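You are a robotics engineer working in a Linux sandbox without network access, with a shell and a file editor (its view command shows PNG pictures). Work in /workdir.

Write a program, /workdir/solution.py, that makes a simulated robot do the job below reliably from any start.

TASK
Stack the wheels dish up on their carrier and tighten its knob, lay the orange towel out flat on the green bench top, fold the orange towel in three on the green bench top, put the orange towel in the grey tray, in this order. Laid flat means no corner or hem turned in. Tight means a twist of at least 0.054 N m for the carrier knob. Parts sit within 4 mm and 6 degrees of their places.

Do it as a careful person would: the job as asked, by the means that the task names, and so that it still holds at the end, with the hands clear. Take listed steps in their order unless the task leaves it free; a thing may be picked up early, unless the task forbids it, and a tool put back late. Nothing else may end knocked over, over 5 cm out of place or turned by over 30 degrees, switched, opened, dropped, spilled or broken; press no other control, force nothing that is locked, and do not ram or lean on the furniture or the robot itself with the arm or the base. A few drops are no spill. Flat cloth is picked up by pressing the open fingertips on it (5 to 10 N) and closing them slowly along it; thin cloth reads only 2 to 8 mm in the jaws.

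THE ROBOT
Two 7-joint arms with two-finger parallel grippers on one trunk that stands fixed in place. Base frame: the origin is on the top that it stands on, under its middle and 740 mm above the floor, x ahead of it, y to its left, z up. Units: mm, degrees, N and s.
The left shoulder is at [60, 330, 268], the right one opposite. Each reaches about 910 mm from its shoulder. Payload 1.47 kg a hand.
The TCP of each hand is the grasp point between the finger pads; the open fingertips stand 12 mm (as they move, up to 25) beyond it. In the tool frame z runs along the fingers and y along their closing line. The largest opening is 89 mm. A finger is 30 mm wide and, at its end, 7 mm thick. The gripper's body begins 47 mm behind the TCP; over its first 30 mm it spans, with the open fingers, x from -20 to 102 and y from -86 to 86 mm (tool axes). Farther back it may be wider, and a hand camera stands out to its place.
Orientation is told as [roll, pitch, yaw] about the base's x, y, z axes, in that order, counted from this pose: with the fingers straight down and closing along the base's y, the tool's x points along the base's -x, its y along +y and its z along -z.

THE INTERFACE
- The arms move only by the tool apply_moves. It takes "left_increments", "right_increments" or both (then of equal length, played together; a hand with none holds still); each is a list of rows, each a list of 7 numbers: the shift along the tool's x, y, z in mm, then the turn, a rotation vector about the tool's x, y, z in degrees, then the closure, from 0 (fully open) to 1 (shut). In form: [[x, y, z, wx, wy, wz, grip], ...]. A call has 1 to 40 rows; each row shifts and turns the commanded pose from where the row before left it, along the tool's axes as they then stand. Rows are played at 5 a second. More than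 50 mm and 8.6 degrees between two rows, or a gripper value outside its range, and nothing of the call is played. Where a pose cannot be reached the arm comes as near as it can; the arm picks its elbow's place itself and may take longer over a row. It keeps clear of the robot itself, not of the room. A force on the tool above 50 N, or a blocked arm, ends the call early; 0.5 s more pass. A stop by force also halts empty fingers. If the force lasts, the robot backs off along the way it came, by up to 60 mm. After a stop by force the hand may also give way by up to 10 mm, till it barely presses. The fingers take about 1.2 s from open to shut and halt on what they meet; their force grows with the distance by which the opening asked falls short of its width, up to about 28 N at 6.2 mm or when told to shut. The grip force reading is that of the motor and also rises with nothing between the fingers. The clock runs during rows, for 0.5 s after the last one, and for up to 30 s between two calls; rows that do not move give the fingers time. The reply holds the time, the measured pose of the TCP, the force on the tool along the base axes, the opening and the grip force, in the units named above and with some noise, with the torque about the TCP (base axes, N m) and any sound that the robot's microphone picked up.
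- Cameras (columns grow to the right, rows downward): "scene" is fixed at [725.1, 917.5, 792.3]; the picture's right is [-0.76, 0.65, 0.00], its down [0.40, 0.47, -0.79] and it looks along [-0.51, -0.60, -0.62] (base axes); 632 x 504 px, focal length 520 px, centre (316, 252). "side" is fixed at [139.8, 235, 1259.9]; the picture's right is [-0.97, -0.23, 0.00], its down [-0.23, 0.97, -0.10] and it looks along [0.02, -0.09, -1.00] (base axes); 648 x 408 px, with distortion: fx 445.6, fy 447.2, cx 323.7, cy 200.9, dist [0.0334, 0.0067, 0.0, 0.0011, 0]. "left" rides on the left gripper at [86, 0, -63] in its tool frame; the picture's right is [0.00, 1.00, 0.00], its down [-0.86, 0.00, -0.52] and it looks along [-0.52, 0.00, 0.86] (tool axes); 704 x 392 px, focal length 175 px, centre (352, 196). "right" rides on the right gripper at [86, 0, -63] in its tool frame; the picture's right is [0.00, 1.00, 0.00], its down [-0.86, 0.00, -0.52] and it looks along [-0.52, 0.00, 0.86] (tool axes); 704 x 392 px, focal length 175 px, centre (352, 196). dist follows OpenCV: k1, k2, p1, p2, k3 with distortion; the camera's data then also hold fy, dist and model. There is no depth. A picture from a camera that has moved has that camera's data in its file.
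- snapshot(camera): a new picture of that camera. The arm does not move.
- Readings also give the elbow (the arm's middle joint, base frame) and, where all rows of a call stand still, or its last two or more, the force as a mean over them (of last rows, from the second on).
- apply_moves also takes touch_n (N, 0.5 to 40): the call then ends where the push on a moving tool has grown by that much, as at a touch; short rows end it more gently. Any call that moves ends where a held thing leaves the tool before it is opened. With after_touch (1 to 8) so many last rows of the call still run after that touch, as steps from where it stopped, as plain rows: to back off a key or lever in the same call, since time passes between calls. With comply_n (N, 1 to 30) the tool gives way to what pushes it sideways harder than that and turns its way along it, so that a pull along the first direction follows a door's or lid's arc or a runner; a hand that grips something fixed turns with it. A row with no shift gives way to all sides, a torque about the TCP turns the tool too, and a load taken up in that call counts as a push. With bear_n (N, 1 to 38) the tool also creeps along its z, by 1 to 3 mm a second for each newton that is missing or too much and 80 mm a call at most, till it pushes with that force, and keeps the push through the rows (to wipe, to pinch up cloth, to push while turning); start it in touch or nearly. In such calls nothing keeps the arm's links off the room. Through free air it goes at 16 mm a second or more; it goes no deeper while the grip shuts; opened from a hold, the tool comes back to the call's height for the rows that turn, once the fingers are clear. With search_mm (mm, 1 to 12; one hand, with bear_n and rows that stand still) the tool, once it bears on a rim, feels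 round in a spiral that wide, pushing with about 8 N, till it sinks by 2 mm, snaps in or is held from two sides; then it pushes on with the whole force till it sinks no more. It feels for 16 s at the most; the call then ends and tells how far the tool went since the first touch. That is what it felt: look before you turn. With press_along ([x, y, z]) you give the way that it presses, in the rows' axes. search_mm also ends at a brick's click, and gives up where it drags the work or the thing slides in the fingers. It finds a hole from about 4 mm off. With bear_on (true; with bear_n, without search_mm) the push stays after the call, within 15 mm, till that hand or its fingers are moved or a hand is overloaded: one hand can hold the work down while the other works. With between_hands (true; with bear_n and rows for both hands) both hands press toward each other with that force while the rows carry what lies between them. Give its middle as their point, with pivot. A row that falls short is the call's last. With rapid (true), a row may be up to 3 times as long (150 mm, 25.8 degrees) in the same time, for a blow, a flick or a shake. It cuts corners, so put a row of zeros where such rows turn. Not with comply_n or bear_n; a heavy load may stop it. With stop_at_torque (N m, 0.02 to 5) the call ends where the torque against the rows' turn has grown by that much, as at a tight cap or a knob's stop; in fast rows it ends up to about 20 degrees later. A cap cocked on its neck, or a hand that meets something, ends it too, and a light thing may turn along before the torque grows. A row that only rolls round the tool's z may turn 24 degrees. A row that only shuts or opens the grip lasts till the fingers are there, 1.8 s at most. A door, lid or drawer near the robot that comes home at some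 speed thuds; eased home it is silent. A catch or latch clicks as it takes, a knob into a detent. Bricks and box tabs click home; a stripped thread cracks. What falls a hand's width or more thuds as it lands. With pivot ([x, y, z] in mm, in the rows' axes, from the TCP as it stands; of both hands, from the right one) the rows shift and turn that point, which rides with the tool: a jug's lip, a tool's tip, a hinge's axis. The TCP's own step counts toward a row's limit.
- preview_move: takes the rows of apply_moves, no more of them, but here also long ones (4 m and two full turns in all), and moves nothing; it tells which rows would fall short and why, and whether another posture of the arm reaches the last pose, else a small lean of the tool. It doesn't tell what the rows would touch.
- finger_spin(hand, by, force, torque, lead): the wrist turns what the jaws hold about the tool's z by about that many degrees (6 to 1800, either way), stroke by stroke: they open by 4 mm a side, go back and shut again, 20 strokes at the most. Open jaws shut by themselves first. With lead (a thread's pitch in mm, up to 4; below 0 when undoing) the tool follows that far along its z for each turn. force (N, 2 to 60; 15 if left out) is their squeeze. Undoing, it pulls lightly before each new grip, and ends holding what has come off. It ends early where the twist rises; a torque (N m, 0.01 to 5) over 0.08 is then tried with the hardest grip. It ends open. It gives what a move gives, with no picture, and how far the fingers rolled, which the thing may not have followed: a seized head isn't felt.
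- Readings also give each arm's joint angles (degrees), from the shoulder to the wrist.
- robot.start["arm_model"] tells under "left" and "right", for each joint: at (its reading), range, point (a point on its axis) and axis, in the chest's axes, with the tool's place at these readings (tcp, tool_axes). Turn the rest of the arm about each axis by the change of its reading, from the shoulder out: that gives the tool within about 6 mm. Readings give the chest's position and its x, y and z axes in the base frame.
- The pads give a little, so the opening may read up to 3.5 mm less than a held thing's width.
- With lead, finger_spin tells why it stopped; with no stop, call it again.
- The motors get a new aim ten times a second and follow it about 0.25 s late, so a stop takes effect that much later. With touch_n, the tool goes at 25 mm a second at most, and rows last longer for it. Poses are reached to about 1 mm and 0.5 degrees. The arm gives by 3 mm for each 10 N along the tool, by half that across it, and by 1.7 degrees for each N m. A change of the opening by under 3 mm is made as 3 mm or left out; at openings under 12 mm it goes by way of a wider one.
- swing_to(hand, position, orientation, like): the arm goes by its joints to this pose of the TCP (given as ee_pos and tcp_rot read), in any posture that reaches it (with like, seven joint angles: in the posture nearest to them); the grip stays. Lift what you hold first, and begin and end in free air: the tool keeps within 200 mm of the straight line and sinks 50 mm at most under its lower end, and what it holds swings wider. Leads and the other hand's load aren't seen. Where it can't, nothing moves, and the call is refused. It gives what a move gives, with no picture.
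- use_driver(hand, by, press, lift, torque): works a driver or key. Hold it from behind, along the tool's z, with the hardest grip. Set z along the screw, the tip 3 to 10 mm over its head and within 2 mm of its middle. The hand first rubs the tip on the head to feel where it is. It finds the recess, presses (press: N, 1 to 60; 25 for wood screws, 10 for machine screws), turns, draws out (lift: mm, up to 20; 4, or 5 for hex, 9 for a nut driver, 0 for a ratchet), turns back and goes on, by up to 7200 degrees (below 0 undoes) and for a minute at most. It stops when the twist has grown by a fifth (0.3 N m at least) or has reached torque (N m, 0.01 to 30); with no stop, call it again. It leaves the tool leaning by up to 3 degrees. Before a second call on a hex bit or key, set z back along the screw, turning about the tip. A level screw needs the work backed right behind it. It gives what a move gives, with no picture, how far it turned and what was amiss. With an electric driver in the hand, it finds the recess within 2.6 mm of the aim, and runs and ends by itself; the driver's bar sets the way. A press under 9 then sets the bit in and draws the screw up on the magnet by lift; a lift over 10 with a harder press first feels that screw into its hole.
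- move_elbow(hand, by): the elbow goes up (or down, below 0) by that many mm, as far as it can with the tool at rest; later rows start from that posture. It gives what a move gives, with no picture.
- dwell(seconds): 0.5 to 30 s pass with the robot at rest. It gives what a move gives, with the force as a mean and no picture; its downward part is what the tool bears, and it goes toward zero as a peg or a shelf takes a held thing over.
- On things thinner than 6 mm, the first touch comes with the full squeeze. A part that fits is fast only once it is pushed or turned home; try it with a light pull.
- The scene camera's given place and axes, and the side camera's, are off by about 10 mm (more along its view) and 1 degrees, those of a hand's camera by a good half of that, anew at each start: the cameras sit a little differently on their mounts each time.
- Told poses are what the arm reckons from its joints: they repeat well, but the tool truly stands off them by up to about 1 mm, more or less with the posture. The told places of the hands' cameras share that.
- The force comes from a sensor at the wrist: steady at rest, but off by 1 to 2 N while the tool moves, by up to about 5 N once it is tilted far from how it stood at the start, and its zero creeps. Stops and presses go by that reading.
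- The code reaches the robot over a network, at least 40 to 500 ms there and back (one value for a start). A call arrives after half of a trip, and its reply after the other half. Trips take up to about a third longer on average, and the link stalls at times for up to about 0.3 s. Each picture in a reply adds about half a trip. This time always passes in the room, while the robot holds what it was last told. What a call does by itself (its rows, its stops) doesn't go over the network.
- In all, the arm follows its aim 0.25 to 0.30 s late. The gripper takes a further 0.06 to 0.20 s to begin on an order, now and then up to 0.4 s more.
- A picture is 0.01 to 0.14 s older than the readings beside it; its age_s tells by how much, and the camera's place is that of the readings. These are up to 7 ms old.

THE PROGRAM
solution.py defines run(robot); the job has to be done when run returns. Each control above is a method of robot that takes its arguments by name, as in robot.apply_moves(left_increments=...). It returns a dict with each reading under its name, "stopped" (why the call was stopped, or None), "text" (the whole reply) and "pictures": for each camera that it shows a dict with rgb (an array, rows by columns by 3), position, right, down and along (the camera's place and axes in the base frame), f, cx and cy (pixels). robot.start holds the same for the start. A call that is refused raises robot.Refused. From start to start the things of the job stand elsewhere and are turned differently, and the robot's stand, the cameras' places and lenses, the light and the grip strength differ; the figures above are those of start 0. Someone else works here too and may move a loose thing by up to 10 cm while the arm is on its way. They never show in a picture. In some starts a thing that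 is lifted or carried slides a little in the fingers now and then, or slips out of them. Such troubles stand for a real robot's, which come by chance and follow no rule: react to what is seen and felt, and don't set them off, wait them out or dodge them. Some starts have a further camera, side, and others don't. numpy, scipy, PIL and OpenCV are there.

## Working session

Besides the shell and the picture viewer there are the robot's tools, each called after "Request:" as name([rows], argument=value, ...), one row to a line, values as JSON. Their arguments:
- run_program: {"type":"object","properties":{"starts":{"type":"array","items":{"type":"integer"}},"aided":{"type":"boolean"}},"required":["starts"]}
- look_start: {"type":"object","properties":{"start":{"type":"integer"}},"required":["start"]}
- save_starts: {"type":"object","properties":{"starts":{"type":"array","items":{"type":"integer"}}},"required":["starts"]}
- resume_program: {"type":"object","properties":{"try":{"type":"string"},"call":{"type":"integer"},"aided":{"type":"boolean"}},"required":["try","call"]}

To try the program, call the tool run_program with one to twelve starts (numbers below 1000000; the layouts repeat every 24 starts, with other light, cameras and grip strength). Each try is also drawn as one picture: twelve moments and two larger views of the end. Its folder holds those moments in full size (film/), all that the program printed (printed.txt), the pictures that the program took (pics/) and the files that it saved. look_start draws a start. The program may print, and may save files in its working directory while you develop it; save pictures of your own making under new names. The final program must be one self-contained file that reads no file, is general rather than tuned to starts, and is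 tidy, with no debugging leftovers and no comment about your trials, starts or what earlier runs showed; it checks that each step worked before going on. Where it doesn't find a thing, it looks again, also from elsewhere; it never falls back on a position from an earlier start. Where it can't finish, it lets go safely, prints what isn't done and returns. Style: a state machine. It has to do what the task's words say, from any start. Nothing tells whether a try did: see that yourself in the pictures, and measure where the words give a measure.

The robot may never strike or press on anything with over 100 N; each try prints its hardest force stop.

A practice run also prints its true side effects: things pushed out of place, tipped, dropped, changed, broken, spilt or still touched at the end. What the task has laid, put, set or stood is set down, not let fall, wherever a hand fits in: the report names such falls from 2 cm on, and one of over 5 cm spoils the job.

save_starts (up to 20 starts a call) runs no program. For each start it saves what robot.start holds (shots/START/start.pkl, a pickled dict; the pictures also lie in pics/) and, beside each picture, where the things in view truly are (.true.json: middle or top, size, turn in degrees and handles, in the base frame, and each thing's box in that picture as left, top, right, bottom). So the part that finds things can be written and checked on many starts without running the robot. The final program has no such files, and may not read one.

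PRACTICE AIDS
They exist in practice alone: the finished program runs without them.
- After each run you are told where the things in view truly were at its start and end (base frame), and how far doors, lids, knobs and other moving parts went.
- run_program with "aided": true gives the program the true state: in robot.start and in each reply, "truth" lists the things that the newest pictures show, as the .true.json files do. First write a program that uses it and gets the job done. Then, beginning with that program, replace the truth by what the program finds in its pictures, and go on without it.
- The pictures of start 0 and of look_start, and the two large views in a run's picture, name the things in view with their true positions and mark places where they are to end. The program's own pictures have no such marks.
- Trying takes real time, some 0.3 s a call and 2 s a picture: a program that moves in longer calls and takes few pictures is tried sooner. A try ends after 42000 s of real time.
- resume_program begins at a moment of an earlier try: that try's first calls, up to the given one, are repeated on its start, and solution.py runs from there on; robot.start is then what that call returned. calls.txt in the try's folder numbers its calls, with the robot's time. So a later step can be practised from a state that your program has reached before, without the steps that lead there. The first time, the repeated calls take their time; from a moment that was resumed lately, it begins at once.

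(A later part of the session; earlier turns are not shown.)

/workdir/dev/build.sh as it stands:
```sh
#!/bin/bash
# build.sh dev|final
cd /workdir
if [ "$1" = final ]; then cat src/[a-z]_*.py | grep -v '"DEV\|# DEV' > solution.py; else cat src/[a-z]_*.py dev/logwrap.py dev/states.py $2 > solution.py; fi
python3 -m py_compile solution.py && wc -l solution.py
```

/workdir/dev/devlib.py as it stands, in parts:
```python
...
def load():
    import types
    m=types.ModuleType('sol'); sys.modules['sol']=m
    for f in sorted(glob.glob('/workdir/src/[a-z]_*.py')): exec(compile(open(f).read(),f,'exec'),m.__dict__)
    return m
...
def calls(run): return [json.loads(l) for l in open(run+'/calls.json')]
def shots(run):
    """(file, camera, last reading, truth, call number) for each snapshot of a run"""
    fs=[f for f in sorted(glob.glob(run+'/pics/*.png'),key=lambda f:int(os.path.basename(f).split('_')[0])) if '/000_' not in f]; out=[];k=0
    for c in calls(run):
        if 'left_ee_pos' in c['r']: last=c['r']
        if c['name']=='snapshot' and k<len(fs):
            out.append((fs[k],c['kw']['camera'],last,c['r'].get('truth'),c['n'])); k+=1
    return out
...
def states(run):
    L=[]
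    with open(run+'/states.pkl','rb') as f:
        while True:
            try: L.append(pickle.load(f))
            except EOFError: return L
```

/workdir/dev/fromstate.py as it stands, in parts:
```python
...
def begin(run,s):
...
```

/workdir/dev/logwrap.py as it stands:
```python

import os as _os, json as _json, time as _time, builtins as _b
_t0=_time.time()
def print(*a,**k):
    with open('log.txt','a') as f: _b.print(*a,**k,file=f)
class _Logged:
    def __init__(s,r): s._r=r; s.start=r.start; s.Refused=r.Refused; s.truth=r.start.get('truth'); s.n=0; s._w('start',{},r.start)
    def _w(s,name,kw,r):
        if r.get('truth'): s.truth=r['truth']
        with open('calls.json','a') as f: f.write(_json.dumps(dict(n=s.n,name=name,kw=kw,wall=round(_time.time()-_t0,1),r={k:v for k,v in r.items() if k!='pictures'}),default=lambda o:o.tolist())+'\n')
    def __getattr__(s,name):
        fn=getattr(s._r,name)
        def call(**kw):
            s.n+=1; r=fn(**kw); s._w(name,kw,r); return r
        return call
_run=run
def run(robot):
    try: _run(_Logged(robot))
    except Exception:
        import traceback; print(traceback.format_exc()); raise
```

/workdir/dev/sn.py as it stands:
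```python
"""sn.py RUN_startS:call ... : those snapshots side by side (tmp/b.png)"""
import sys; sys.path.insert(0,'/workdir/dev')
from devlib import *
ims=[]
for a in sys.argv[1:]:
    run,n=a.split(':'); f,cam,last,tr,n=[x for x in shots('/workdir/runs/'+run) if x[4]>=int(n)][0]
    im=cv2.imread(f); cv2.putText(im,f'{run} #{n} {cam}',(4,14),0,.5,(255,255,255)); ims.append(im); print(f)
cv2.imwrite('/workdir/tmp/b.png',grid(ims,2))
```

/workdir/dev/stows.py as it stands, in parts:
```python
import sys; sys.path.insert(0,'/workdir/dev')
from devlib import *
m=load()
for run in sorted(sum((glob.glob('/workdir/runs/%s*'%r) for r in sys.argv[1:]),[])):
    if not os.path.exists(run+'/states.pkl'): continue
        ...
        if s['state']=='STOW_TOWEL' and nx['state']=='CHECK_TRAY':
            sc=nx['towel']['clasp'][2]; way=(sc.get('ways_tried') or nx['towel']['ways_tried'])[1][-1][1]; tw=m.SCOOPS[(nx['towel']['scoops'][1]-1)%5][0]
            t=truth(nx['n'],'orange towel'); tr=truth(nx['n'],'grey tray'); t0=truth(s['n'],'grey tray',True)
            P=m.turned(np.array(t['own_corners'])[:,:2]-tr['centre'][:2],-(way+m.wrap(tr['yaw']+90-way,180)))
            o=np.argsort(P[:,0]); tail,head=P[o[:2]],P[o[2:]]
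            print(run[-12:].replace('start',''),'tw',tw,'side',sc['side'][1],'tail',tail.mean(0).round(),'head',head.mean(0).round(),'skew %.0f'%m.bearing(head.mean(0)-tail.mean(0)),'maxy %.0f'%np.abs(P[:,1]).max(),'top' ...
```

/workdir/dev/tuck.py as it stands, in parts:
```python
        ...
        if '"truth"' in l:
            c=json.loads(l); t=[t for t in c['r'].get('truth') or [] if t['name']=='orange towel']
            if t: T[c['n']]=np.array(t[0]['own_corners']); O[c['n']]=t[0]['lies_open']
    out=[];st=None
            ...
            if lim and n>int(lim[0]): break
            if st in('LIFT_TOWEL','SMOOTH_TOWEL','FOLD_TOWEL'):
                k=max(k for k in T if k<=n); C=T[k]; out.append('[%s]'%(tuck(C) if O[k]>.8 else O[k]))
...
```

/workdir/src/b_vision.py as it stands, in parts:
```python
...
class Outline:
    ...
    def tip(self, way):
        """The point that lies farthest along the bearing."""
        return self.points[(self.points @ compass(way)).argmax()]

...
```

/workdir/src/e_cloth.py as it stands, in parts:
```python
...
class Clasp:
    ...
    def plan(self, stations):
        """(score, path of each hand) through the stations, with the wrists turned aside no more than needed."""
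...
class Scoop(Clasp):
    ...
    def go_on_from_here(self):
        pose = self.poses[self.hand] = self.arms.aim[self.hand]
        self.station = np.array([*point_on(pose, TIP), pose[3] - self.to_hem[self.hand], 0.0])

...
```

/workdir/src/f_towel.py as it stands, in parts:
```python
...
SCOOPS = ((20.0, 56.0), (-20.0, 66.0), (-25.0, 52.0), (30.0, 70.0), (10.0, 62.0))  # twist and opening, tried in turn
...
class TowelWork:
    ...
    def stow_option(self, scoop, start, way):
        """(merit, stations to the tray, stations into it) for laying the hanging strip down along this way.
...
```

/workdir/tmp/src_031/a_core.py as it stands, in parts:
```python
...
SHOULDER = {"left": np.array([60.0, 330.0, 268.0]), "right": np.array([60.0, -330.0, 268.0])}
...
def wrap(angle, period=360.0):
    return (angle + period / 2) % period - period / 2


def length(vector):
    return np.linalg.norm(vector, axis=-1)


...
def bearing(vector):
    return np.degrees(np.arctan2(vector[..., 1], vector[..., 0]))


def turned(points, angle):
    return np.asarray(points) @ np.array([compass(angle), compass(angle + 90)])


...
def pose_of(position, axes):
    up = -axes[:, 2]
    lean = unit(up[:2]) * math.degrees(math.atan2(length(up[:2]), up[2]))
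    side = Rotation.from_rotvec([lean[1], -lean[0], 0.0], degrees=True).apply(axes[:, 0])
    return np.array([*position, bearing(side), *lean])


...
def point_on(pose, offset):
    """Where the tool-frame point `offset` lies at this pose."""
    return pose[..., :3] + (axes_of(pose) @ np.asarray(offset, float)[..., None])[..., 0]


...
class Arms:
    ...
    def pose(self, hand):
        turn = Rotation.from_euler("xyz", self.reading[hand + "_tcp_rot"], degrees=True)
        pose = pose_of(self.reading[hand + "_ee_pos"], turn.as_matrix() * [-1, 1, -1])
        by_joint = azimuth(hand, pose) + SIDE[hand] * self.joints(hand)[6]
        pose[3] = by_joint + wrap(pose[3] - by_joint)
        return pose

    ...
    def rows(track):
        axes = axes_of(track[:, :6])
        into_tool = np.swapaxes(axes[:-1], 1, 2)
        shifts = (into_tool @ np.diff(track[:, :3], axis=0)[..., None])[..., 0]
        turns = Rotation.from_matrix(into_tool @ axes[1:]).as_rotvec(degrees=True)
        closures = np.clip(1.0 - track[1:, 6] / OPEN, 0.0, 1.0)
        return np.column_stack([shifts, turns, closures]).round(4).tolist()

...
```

View /workdir/tmp/a.png

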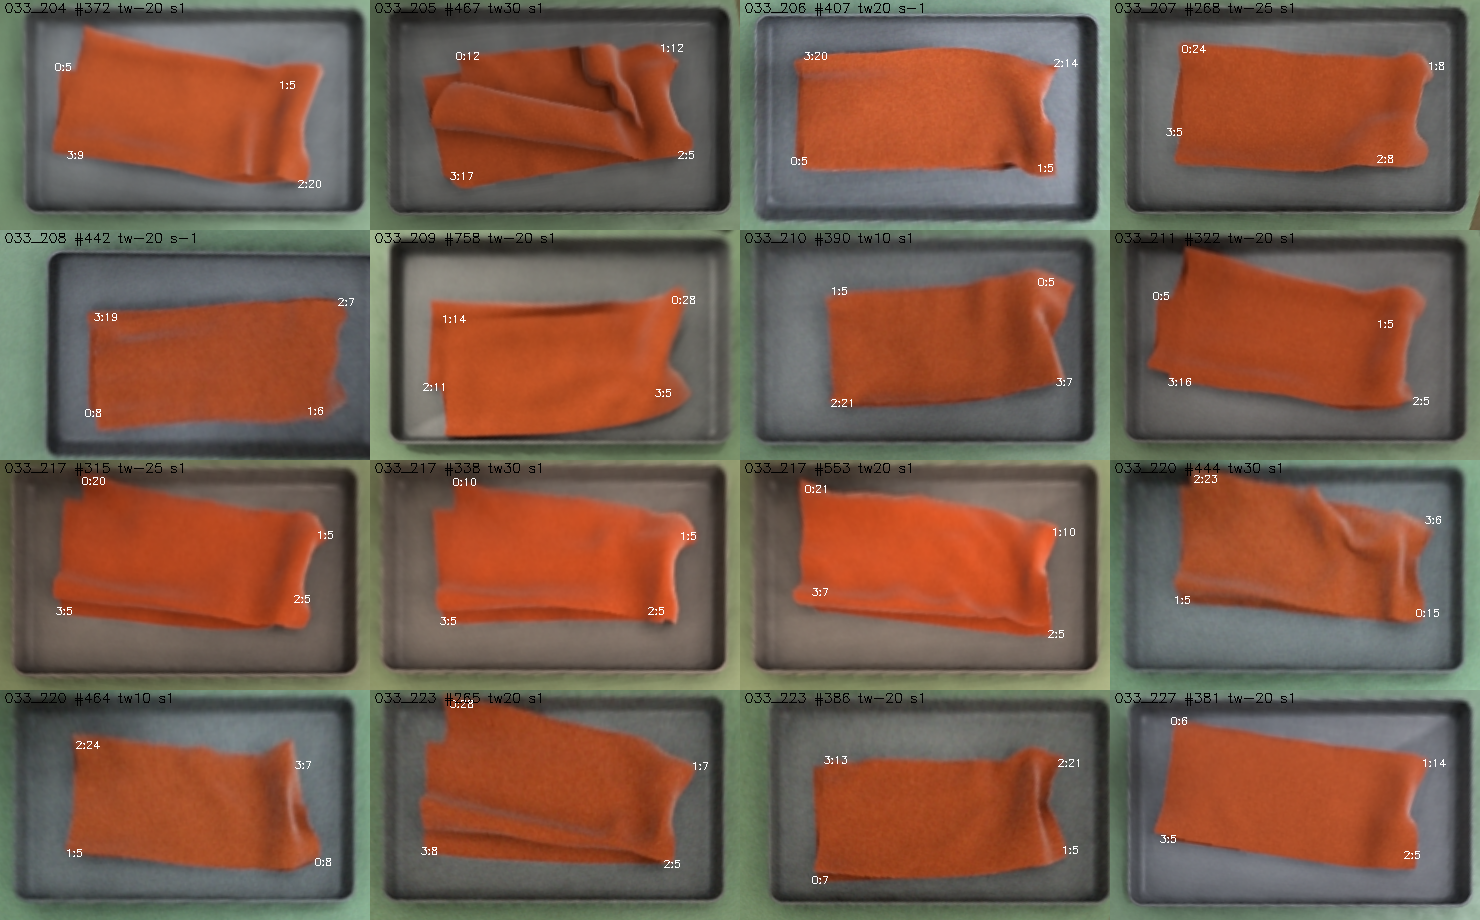

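```bash
cd /workdir; sed -i "s/print(run\[-12:\].replace('start',''),'tw'/print(run[-12:].replace('start',''),sc['hand'][1],'way %.0f'%m.wrap(way),'tw'/" dev/stows.py; python3 dev/stows.py 031 033 | sort -k2,2 -k4,4n | cut -c1-110; python3 dev/rs.py 033_start223 | tr ' ' '\n' | grep -A1 STOW | tr '\n' ' '; python3 dev/show.py 033_start223 243 263 r | cut -c1-170
```

```text
033_208 left way -176 tw -20.0 side -1.0 tail [-121.  -18.] head [111.  -4.] skew 3 maxy 66 top 27.0 tray [29.
033_209 left way -174 tw -20.0 side 1.0 tail [-122.   -9.] head [109.  -2.] skew 2 maxy 49 top 37.0 tray [ 1. 
031_192 left way -153 tw 30.0 side -1.0 tail [-113.   43.] head [119.  13.] skew -7 maxy 90 top 32.0 tray [0. 
031_197 left way -12 tw -20.0 side -1.0 tail [-133.   17.] head [113.  -1.] skew -4 maxy 70 top 27.0 tray [16.
033_210 left way 4 tw 10.0 side 1.0 tail [-91.  -3.] head [125.  12.] skew 4 maxy 62 top 37.0 tray [0. 0.]
031_198 right way -166 tw 20.0 side -1.0 tail [-129.  -15.] head [109.  -5.] skew 2 maxy 63 top 26.0 tray [0. 
031_202 right way -159 tw -20.0 side -1.0 tail [-142.   28.] head [ 93. -10.] skew -9 maxy 66 top 36.0 tray [0
031_202 right way -159 tw 20.0 side -1.0 tail [-137.   -0.] head [111.   0.] skew 0 maxy 56 top 29.0 tray [1. 
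033_206 right way -27 tw 20.0 side -1.0 tail [-125.    5.] head [123.  -2.] skew -2 maxy 57 top 32.0 tray [0. 
033_227 right way -23 tw -20.0 side 1.0 tail [-131.   27.] head [117.  -0.] skew -6 maxy 86 top 26.0 tray [ 4.
031_195 right way -21 tw 20.0 side 1.0 tail [-124.    6.] head [114.  -4.] skew -2 maxy 63 top 26.0 tray [24. 
031_194 right way -19 tw -25.0 side -1.0 tail [-100.  -19.] head [122.  -2.] skew 4 maxy 68 top 31.0 tray [0. 
033_205 right way -11 tw 30.0 side 1.0 tail [-104.   -3.] head [112.  13.] skew 4 maxy 66 top 45.0 tray [ 4. -
033_211 right way 5 tw -20.0 side 1.0 tail [-133.    5.] head [102. -18.] skew -6 maxy 57 top 32.0 tray [ 1. -
033_220 right way 5 tw 10.0 side 1.0 tail [-113.    6.] head [121.  -7.] skew -3 maxy 60 top 36.0 tray [0. 0.]
033_220 right way 6 tw 30.0 side 1.0 tail [-110.   35.] head [126.  11.] skew -6 maxy 96 top 29.0 tray [0. 0.]
031_193 right way 8 tw -25.0 side 1.0 tail [-118.   11.] head [110.  -0.] skew -3 maxy 69 top 33.0 tray [ 1. -
033_217 right way 8 tw -25.0 side 1.0 tail [-115.   31.] head [122.  10.] skew -5 maxy 96 top 25.0 tray [0. 0.
033_217 right way 8 tw 20.0 side 1.0 tail [-117.   33.] head [124.  -9.] skew -10 maxy 85 top 33.0 tray [ 2. -
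033_217 right way 8 tw 30.0 side 1.0 tail [-108.   22.] head [111.   0.] skew -6 maxy 91 top 32.0 tray [0. 0.]
033_204 right way 15 tw -20.0 side 1.0 tail [-129.    4.] head [ 98. -20.] skew -6 maxy 69 top 27.0 tray [ 8. 
033_207 right way 16 tw -25.0 side 1.0 tail [-118.   24.] head [110.   1.] skew -6 maxy 66 top 32.0 tray [0. 0
031_199 right way 27 tw 20.0 side 1.0 tail [-111.   15.] head [129.  -9.] skew -6 maxy 90 top 30.0 tray [ 2. -
031_199 right way 27 tw 20.0 side 1.0 tail [-131.    0.] head [108.  -5.] skew -1 maxy 57 top 38.0 tray [0. 0.
033_223 right way 27 tw -20.0 side 1.0 tail [-118.  -16.] head [123.   1.] skew 4 maxy 77 top 30.0 tray [14. -
033_223 right way 27 tw 20.0 side 1.0 tail [-117.   23.] head [127. -11.] skew -8 maxy 97 top 28.0 tray [0. 0.
031_201 right way 168 tw 10.0 side 1.0 tail [-97.   5.] head [138. -11.] skew -4 maxy 63 top 41.0 tray [0. 0.]
031_200 right way 172 tw -20.0 side 1.0 tail [-128.   47.] head [112.  -3.] skew -12 maxy 79 top 29.0 tray [0.
STOW_TOWEL#248 CHECK_TRAY#263 -- STOW_TOWEL#371 CHECK_TRAY#384 243 t=587 apply_ right=1 |r [419.0 115.5 23.3] [3 0 -159] w56.1 F[-0.7 -0.6 3.8] Tz0.04 g1  
244 t=588 apply_ right=1 |r [418.9 116.0 23.0] [3 -0 -159] w56.3 F[-2.2 -1.0 5.8] Tz0.05 g2  
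245 t=592 apply_ right=12 |r [427.5 95.1 26.6] [8 0 -159] w6.8 F[0.1 0.6 4.2] Tz-0.04 g24  
246 t=594 apply_ right=5 |r [426.6 68.1 87.8] [8 -0 -159] w6.8 F[0.0 -0.6 -1.0] Tz-0.04 g24  
247 snap camera=right  
248 t=598 apply_ right=10 |r [411.9 1.9 275.3] [0 -0 -160] w6.8 F[-0.1 -0.3 -1.1] Tz-0.03 g24  
249 t=604 apply_ right=27 |r [289.6 -552.3 290.7] [0 0 147] w6.4 F[0.2 -0.5 -0.5] Tz0.06 g23  
250 t=606 move_e hand=right by=250 |r [290.3 -552.0 290.8] [0 0 147] w6.4 F[0.1 -0.3 -0.9] Tz0.05 g22  right hand out of reach, approached as far as the arm can: row 1
251 t=607 apply_ right=3 |r [232.0 -612.3 291.3] [0 0 138] w6.4 F[0.4 -0.4 -1.1] Tz0.04 g23  
252 t=609 move_e hand=right by=250 |r [232.4 -612.0 291.4] [0 0 138] w6.4 F[0.1 -0.4 -1.0] Tz0.06 g23  right hand out of reach, approached as far as the arm can: row 1
253 t=610 apply_ right=1 |r [213.4 -596.3 291.8] [0 0 136] w6.4 F[0.1 -0.1 -1.0] Tz0.06 g23  
254 t=611 move_e hand=right by=250 |r [213.5 -596.4 292.5] [0 0 136] w6.4 F[0.2 -0.6 -0.8] Tz0.04 g23  right hand out of reach, approached as far as the arm can: row 1
255 t=613 apply_ right=2 |r [174.5 -564.7 294.8] [0 0 133] w6.4 F[0.1 -0.7 -0.7] Tz0.06 g23  
256 t=614 move_e hand=right by=250 |r [175.0 -565.1 295.0] [0 0 133] w6.4 F[0.2 -0.6 -0.8] Tz0.05 g22  right hand out of reach, approached as far as the arm can: row 1
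257 t=615 apply_ right=1 |r [155.2 -548.0 296.2] [0 0 132] w6.4 F[0.5 -0.2 -1.1] Tz0.05 g23  
258 t=617 move_e hand=right by=250 |r [155.6 -548.1 296.2] [0 0 132] w6.4 F[0.3 -0.4 -0.9] Tz0.04 g23  right hand out of reach, approached as far as the arm can: row 1
259 t=618 apply_ right=2 |r [117.3 -522.1 298.5] [-7 -9 129] w5.9 F[-0.1 -0.4 -1.0] Tz0.04 g23  
260 snap camera=right  
261 t=625 apply_ right=27 |r [403.1 -420.0 33.9] [0 0 129] w6.4 F[0.0 -0.1 1.1] Tz0.01 g23  
262 t=627 apply_ right=6 |r [422.0 -404.6 28.6] [4 -0 129] w53.7 F[0.3 -0.3 -0.7] Tz0.0 g0  
263 t=629 apply_ right=3 |r [422.0 -404.8 98.4] [4 -0 128] w53.7 F[0.1 -0.5 -0.9] Tz-0.02 g0  
```

```bash
cd /workdir; cat > dev/stowlean.py <<'E'
import sys; sys.path.insert(0,'/workdir/dev')
from devlib import *
m=load(); rows=[]
for run in sorted(sum((glob.glob('/workdir/runs/%s*'%r) for r in sys.argv[1:]),[])):
    if not os.path.exists(run+'/states.pkl'): continue
    S=states(run); C=calls(run); N={c['n']:c for c in C}
    def truth(n,name):
        for c in C:
            if c['n']>n:
                t=[t for t in c['r'].get('truth') or [] if t['name']==name and ('centre' in t or 'own_corners' in t)]
                if t: return t[0]
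    for s,nx in zip(S,S[1:]):
        if s['state']=='STOW_TOWEL' and nx['state']=='CHECK_TRAY':
            sc=nx['towel']['clasp'][2]; h=sc['hand'][1]; way=(sc.get('ways_tried') or nx['towel']['ways_tried'])[1][-1][1]; tw=m.SCOOPS[(nx['towel']['scoops'][1]-1)%5][0]
            k=[n for n in range(s['n']+1,nx['n']) if N[n]['name']=='snapshot'][0]; r=N[k-1]['r']
            p=m.pose_of(r[h+'_ee_pos'],m.Rotation.from_euler('xyz',r[h+'_tcp_rot'],degrees=True).as_matrix()*[-1,1,-1]); tip=m.point_on(p,m.TIP)
            t=truth(nx['n'],'orange towel'); P=m.turned(np.array(t['own_corners'])[:,:2]-truth(nx['n'],'grey tray')['centre'][:2],-way); o=np.argsort(P[:,0]); sk=m.bearing(P[o[2:]].mean(0)-P[o[:2]].mean(0))
            th=[t for t in N[k]['r'].get('truth') or [] if t['name']=='orange towel']; hang=''
            if th:
                Q=np.array(th[0]['own_corners']); o=np.argsort(Q[:,2]); Q[:,:2]=m.turned(Q[:,:2]-tip[:2],-way); Q[:,2]-=tip[2]
                hang='low %s %s high %s %s'%(*Q[o].round().astype(int),)
            rows.append((m.turned(p[4:],-way)[1],'%s %s way %.0f tw %.0f lean %s skew %.0f %s'%(run[-12:].replace('start',''),h[0],m.wrap(way),tw,m.turned(p[4:],-way).round(),sk,hang)))
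for w,l in sorted(rows): print(l)
E
python3 dev/stowlean.py 031 033 | sed 's/  */ /g'
```

```text
033_208 l way -176 tw -20 lean [ 9. -37.] skew 2 low [ 0 -13 -222] [ -21 77 -183] high [ 12 -46 -26] [19 29 36]
031_195 r way -21 tw 20 lean [ 8. -23.] skew -2 low [ 13 98 -211] [ -11 15 -204] high [ 14 -52 5] [29 41 15]
033_205 r way -11 tw 30 lean [ 28. -19.] skew 4 low [ -8 5 -195] [ -10 52 -166] high [ 15 -34 -9] [40 42 14]
031_192 l way -153 tw 30 lean [ 6. -16.] skew -7 low [ -8 22 -211] [ -5 113 -154] high [ 3 -7 -5] [27 53 19]
033_209 l way -174 tw -20 lean [ 11. -13.] skew 2 low [ 3 -38 -226] [ -27 14 -192] high [ 16 -42 -12] [15 36 31]
033_206 r way -27 tw 20 lean [ 6. -11.] skew -2 low [ -21 -1 -232] [ -57 77 -193] high [ 17 -40 -10] [22 49 19]
033_223 r way 27 tw 20 lean [ -5. -11.] skew -9 low [ 17 -6 -235] [ -22 120 -184] high [ 17 -45 -12] [30 36 20]
031_199 r way 27 tw 20 lean [ -5. -11.] skew -2 low [ 20 10 -212] [ -33 102 -205] high [ 24 -39 -10] [14 49 7]
031_199 r way 27 tw 20 lean [ -6. -10.] skew -6 low [ 1 -10 -232] [ 26 118 -173] high [ 24 -41 -12] [21 38 34]
033_210 l way 4 tw 10 lean [12. -1.] skew 4 low [ 0 53 -184] [ -46 -58 -162] high [ 7 73 -3] [ 20 -36 20]
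033_204 r way 15 tw -20 lean [-0. -0.] skew -6 low [ 33 33 -223] [ -14 -41 -208] high [ 4 21 2] [ 20 -65 15]
031_193 r way 8 tw -25 lean [-0. -0.] skew -2 low [ -20 -59 -233] [ -22 25 -216] high [ 16 -47 -18] [10 39 22]
033_220 r way 5 tw 10 lean [-0. -0.] skew -4 low [ 1 -42 -203] [ -29 58 -192] high [ 5 39 7] [ 32 -45 12]
033_223 r way 27 tw -20 lean [ 0. -0.] skew 3 low [ 5 -89 -206] [ -5 22 -190] high [ 25 -53 -8] [13 18 36]
031_202 r way -159 tw -20 lean [-0. -0.] skew -7 low [ 8 -44 -232] [ -16 41 -222] high [ 36 -39 -11] [-10 35 23]
033_227 r way -23 tw -20 lean [ 0. -0.] skew -7 low [ -1 -61 -212] [ 3 42 -210] high [ 10 -60 13] [11 26 44]
031_198 r way -166 tw 20 lean [0. 0.] skew 2 low [ -1 51 -233] [ -12 -35 -207] high [ 6 44 -6] [ 8 -37 27]
031_200 r way 172 tw -20 lean [0. 0.] skew -11 low [ 22 -17 -232] [ -23 47 -210] high [ 23 -53 -10] [16 44 14]
033_220 r way 6 tw 30 lean [-0. 0.] skew -6 low [ -10 -9 -210] [ -50 61 -199] high [ 23 -29 2] [32 57 21]
033_207 r way 16 tw -25 lean [-0. 0.] skew -6 low [ 27 -38 -227] [ -21 45 -209] high [ 0 -48 -20] [25 29 14]
033_217 r way 8 tw 20 lean [-0. 0.] skew -10 low [ 5 -1 -215] [ -51 63 -209] high [ 34 -26 -12] [21 47 1]
033_217 r way 8 tw -25 lean [-0. 0.] skew -5 low [ -5 -43 -230] [ -9 47 -209] high [ 27 -26 -16] [19 25 2]
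031_201 r way 168 tw 10 lean [-0. 0.] skew -4 low [ 33 -5 -195] [ -52 86 -156] high [ 6 17 -10] [ 28 -53 6]
033_211 r way 5 tw -20 lean [-0. 0.] skew -6 low [ 17 15 -227] [ -36 -55 -196] high [ 28 -47 -3] [2 3 0]
031_202 r way -159 tw 20 lean [0. 0.] skew 0 low [ 8 -23 -227] [ -48 63 -219] high [ 19 -41 3] [ 8 54 20]
033_217 r way 8 tw 30 lean [-12. 2.] skew -6 low [ 9 -20 -206] [ -31 94 -184] high [ 5 -18 -1] [26 32 1]
031_194 r way -19 tw -25 lean [11. 4.] skew 5 low [ 2 1 -227] [ -54 -88 -169] high [ 6 19 -6] [ 13 -34 12]
031_197 l way -12 tw -20 lean [-2. 12.] skew -5 low [ 7 10 -210] [ -8 -69 -208] high [24 32 4] [ 9 -51 13]
```

```bash
cd /workdir; cat > dev/chiral.py <<'E'
import sys,re; sys.path.insert(0,'/workdir/dev')
from devlib import *
m=load(); rows=[]
for run in sorted(sum((glob.glob('/workdir/runs/%s*'%r) for r in sys.argv[1:]),[])):
    if not os.path.exists(run+'/states.pkl'): continue
    S=states(run); C=calls(run); T={}
    for c in C:
        t=[t for t in c['r'].get('truth') or [] if t['name']=='orange towel']
        if t: T[c['n']]=np.array(t[0]['own_corners'])[:,:2]
    before=lambda n:T[max(k for k in T if k<=n)]; after=lambda n:T[min(k for k in T if k>n)]
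    cross=lambda a,b:a[0]*b[1]-a[1]*b[0]
    def shear(P):
        hem=(P[1]-P[0]+P[2]-P[3])/2; side=(P[3]-P[0]+P[2]-P[1])/2; return np.sign(cross(hem,side)),m.wrap(m.bearing(hem)-m.bearing(side)-90,180)
    for s,nx in zip(S,S[1:]):
        if s['state']=='FOLD_TOWEL': F=shear(before(s['n'])); flat=before(s['n']); first=True
        if s['state']=='STOW_TOWEL' and nx['state']=='CHECK_TRAY':
            sc=nx['towel']['clasp'][2]; way=(sc.get('ways_tried') or nx['towel']['ways_tried'])[1][-1][1]; tw=m.SCOOPS[(nx['towel']['scoops'][1]-1)%5][0]
            P=m.turned(after(nx['n']),-way); o=np.argsort(P[:,0]); sk=m.bearing(P[o[2:]].mean(0)-P[o[:2]].mean(0))
            rows.append((F[0],tw,'%s face %+d shear %+.1f tw %.0f skew %.0f'%(run[-12:].replace('start',''),*F,tw,sk)))
for r in sorted(rows): print(r[-1])
E
python3 dev/chiral.py 031 033
```

```text
031_193 face -1 shear -1.5 tw -25 skew -2
031_194 face -1 shear -1.3 tw -25 skew 5
033_207 face -1 shear -1.3 tw -25 skew -6
033_217 face -1 shear -1.7 tw -25 skew -5
031_197 face -1 shear -1.1 tw -20 skew -5
031_200 face -1 shear -1.0 tw -20 skew -11
031_202 face -1 shear -3.5 tw -20 skew -7
033_204 face -1 shear -0.2 tw -20 skew -6
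033_211 face -1 shear -0.1 tw -20 skew -6
033_227 face -1 shear +0.2 tw -20 skew -7
031_201 face -1 shear -0.9 tw 10 skew -4
033_220 face -1 shear -0.8 tw 10 skew -4
031_195 face -1 shear -0.8 tw 20 skew -2
031_198 face -1 shear -0.6 tw 20 skew 2
031_199 face -1 shear -2.0 tw 20 skew -6
031_199 face -1 shear -5.6 tw 20 skew -2
031_202 face -1 shear -3.5 tw 20 skew 0
033_217 face -1 shear -4.9 tw 20 skew -10
033_223 face -1 shear -0.8 tw 20 skew -9
031_192 face -1 shear +1.7 tw 30 skew -7
033_205 face -1 shear -4.4 tw 30 skew 4
033_217 face -1 shear -1.7 tw 30 skew -6
033_220 face -1 shear -0.8 tw 30 skew -6
033_208 face +1 shear +1.2 tw -20 skew 2
033_209 face +1 shear -0.0 tw -20 skew 2
033_223 face +1 shear +1.7 tw -20 skew 3
033_210 face +1 shear +0.9 tw 10 skew 4
033_206 face +1 shear +1.2 tw 20 skew -2
```

```bash
cd /workdir; python3 dev/sn.py 033_start205:442 033_start205:447 033_start205:452 033_start205:460 >/dev/null; python3 dev/show.py 033_start205 449 466 r | cut -c1-140; grep -A8 "SCOOP_TOWEL 444" runs/033_start205/log.txt | cut -c1-100
```

```text
449 t=919 apply_ right=1 |r [410.9 -155.6 20.2] [3 0 159] w70.6 F[-1.3 0.2 4.7] Tz0.02 g1  
450 t=920 apply_ right=1 |r [411.3 -154.8 20.1] [3 0 159] w69.4 F[-1.1 0.9 6.6] Tz0.02 g1  
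451 t=925 apply_ right=16 |r [401.8 -182.4 26.8] [8 0 160] w6.6 F[0.0 1.2 4.7] Tz-0.02 g18  
452 t=926 apply_ right=5 |r [380.5 -199.3 90.1] [8 0 160] w6.6 F[0.0 0.3 0.4] Tz-0.03 g16  
453 snap camera=right  
454 t=930 apply_ right=10 |r [327.4 -202.3 274.5] [-0 0 159] w6.2 F[-0.2 0.1 0.1] Tz-0.02 g16  
455 t=935 apply_ right=22 |r [310.6 -543.9 288.7] [-0 -0 105] w5.9 F[0.1 0.3 -0.1] Tz0.04 g16  
456 t=936 move_e hand=right by=250 |r [310.8 -543.5 288.5] [-0 -0 105] w5.9 F[-0.3 0.3 0.1] Tz0.03 g16  right hand out of reach, approached 
457 t=937 apply_ right=4 |r [229.2 -488.6 289.2] [10 -14 100] w5.9 F[0.1 0.0 -0.5] Tz0.01 g15  
458 t=938 move_e hand=right by=250 |r [229.4 -488.2 288.4] [10 -14 100] w5.9 F[-0.2 0.4 -0.9] Tz0.03 g15  right hand out of reach, approache
459 t=939 apply_ right=1 |r [207.6 -475.1 287.3] [9 -20 98] w5.9 F[0.0 0.3 -0.9] Tz0.03 g15  
460 t=940 move_e hand=right by=250 |r [207.7 -475.1 287.2] [9 -20 98] w5.9 F[-0.2 0.4 -0.8] Tz0.03 g15  right hand out of reach, approached 
461 t=942 apply_ right=3 |r [147.2 -432.0 285.9] [22 -26 92] w5.9 F[-0.2 0.2 -1.2] Tz0.0 g15  
462 snap camera=right  
463 t=948 apply_ right=26 |r [411.1 -538.4 32.9] [-0 -0 97] w5.9 F[-0.2 0.1 1.3] Tz0.02 g15  
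464 t=950 apply_ right=6 |r [435.5 -535.5 28.0] [4 -0 97] w53.8 F[-0.2 0.0 0.8] Tz-0.01 g1  
465 t=951 apply_ right=3 |r [434.9 -535.2 97.8] [3 -0 97] w53.8 F[-0.1 0.4 0.1] Tz0.0 g0  
466 t=953 apply_ right=5 rapid=True |r [332.2 -505.7 259.5] [-0 -0 87] w53.8 F[-0.3 0.3 0.2] Tz-0.01 g0  
DEV SCOOP_TOWEL 444 911.0 4 [462.0225974   20.71788235]
DEV stow right 39 0 [ -2. -11.]
DEV pinch [array([ 411., -156.,   20.,  -21.,    1.,    3.])]
DEV scoop 6.6
DEV scoop 6.6
DEV left 0.0 453
DEV carry 0.0 [ 328. -202.  250.   39.    0.]
DEV STOW_TOWEL 454 929.5 4 [462.0225974   20.71788235]
DEV carry -0.4 [ 138. -422.  266.  -23.    0.]
```

View /workdir/tmp/b.png

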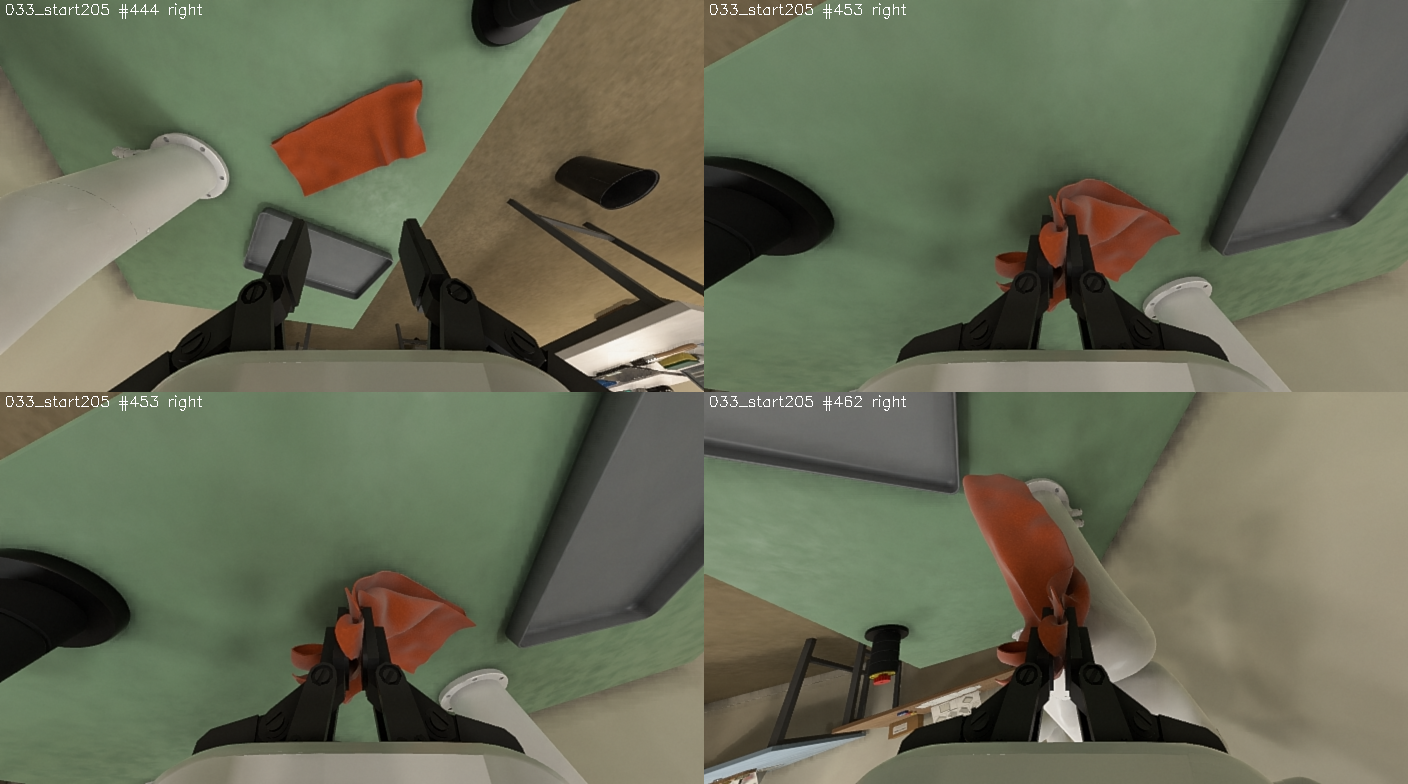

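```bash
cd /workdir; cat > dev/stowways.py <<'E'
import sys; sys.path.insert(0,'/workdir/dev')
from fromstate import *
for run in sorted(sum((glob.glob('/workdir/runs/'+g) for g in sys.argv[1:]),[])):
    ss=[s for s in states(run) if s['state']=='STOW_TOWEL']
    if not ss: continue
    job,state,F=begin(run,ss[0]); T=job.towel; sc=T.clasp; sc.go_on_from_here(); T.ways_tried=[]; out=[]
    for way in (job.cell.tray.angle,job.cell.tray.angle+180):
        merit,there,lay=T.stow_option(sc,sc.station,way); p0=sc.plan([*there])[1][sc.hand]; p=sc.plan([*there,*lay])[1][sc.hand]
        d=min(S.length(lay[0,:2]-c[:2]) for c in (*S.SHOULDER.values(),np.zeros(2)))
        out.append('way %4.0f merit %5.1f post %3.0f lean0 %-10s end %-10s'%(S.wrap(way),merit,d,S.turned(p[len(p0)][4:],-way).round().astype(int),S.turned(p[-1][4:],-way).round().astype(int)))
    print(run[-3:],sc.hand[0],' | '.join(out))
E
python3 dev/stowways.py '033*' '031*'
```

```text
192 l way   27 merit -45.4 post  63 lean0 [ 48 -11]  end [-27   0]  | way -153 merit  -2.1 post 485 lean0 [  5 -16]  end [0 0]     
193 r way    8 merit  -1.1 post 266 lean0 [0 0]      end [ -2 -12]  | way -172 merit  -3.8 post 371 lean0 [0 0]      end [-10  13] 
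194 r way  -19 merit  -0.7 post 257 lean0 [11  4]    end [0 0]      | way  161 merit  -3.3 post 487 lean0 [0 0]      end [-4 11]   
195 r way  -21 merit  -0.6 post 131 lean0 [  8 -22]  end [0 0]      | way  159 merit  -3.7 post 527 lean0 [0 0]      end [-15   7] 
197 l way  -12 merit  -0.9 post 140 lean0 [-2 12]    end [0 0]      | way  168 merit  -3.1 post 490 lean0 [14 -9]    end [0 0]     
198 r way   14 merit -12.6 post 251 lean0 [49  0]    end [0 0]      | way -166 merit  -2.9 post 426 lean0 [0 0]      end [ 3 12]   
199 r way   27 merit  -1.6 post 193 lean0 [ -5 -11]  end [0 0]      | way -153 merit  -3.4 post 461 lean0 [0 0]      end [-27   0] 
200 r way   -8 merit -43.2 post  72 lean0 [ 51 -17]  end [0 0]      | way  172 merit  -3.3 post 487 lean0 [0 0]      end [-24  -4] 
201 r way  -12 merit -31.5 post  81 lean0 [ 34 -42]  end [0 0]      | way  168 merit  -2.1 post 485 lean0 [0 0]      end [-23  -5] 
202 r way   21 merit -12.9 post 334 lean0 [46 21]    end [ 4 11]    | way -159 merit  -2.5 post 514 lean0 [0 0]      end [0 0]     
204 r way   15 merit  -0.0 post 365 lean0 [0 0]      end [0 0]      | way -165 merit  -4.5 post 390 lean0 [0 0]      end [-23   6] 
205 r way  -11 merit  -1.7 post 121 lean0 [ 18 -33]  end [0 0]      | way  169 merit  -3.0 post 535 lean0 [0 0]      end [-14  10] 
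206 r way  -27 merit  -1.7 post 182 lean0 [  5 -11]  end [0 0]      | way  153 merit  -5.2 post 586 lean0 [0 0]      end [0 0]     
207 r way   16 merit  -1.3 post 248 lean0 [0 0]      end [0 0]      | way -164 merit  -2.9 post 465 lean0 [0 0]      end [ 3 12]   
208 l way    4 merit -17.0 post 119 lean0 [38 21]    end [ 2 24]    | way -176 merit  -3.3 post 483 lean0 [  9 -37]  end [ -1 -12] 
209 l way    6 merit -35.5 post  66 lean0 [50 19]    end [0 0]      | way -174 merit  -2.3 post 490 lean0 [ 11 -13]  end [0 0]     
210 l way    4 merit  -1.8 post 137 lean0 [12 -1]    end [0 0]      | way -176 merit  -6.7 post 462 lean0 [0 0]      end [-26 -22] 
211 r way    5 merit  -0.5 post 241 lean0 [0 0]      end [0 0]      | way -175 merit  -4.6 post 417 lean0 [0 0]      end [-11  13] 
217 r way    8 merit  -0.9 post 267 lean0 [0 0]      end [ -2 -12]  | way -172 merit  -3.8 post 368 lean0 [0 0]      end [-10  14] 
220 r way    6 merit  -1.3 post 203 lean0 [0 0]      end [0 0]      | way -174 merit  -4.1 post 419 lean0 [0 0]      end [-36   3] 
223 r way   27 merit  -1.6 post 195 lean0 [ -5 -11]  end [0 0]      | way -153 merit  -3.3 post 461 lean0 [0 0]      end [-27   0] 
227 r way  -23 merit  -1.3 post 227 lean0 [0 0]      end [0 0]      | way  157 merit  -2.8 post 491 lean0 [0 0]      end [-5 11]   
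```

```bash
cd /workdir; ls; wc -l src/*; cat dev/build.sh; cat dev/ed.py
```

```text
__pycache__
dev
pics
runs
shots
solution.py
src
start0
tmp
   495 src/a_core.py
   450 src/b_vision.py
   243 src/c_cell.py
   398 src/d_wheels.py
   329 src/e_cloth.py
   404 src/f_towel.py
    92 src/z_run.py
  2411 total
#!/bin/bash
# build.sh dev|final
cd /workdir
if [ "$1" = final ]; then cat src/[a-z]_*.py | grep -v '"DEV\|# DEV' > solution.py; else cat src/[a-z]_*.py dev/logwrap.py dev/states.py $2 > solution.py; fi
python3 -m py_compile solution.py && wc -l solution.py
def sub(path,*pairs):
    p='/workdir/src/'+path; s=open(p).read()
    for a,b in zip(pairs[::2],pairs[1::2]):
        if isinstance(a,tuple):
            i=s.index(a[0]); j=s.index(a[1],i+1) if a[1] else len(s); s=s[:i]+b+s[j:]
        else:
            assert s.count(a)==1,(s.count(a),a); s=s.replace(a,b)
    open(p,'w').write(s)
```

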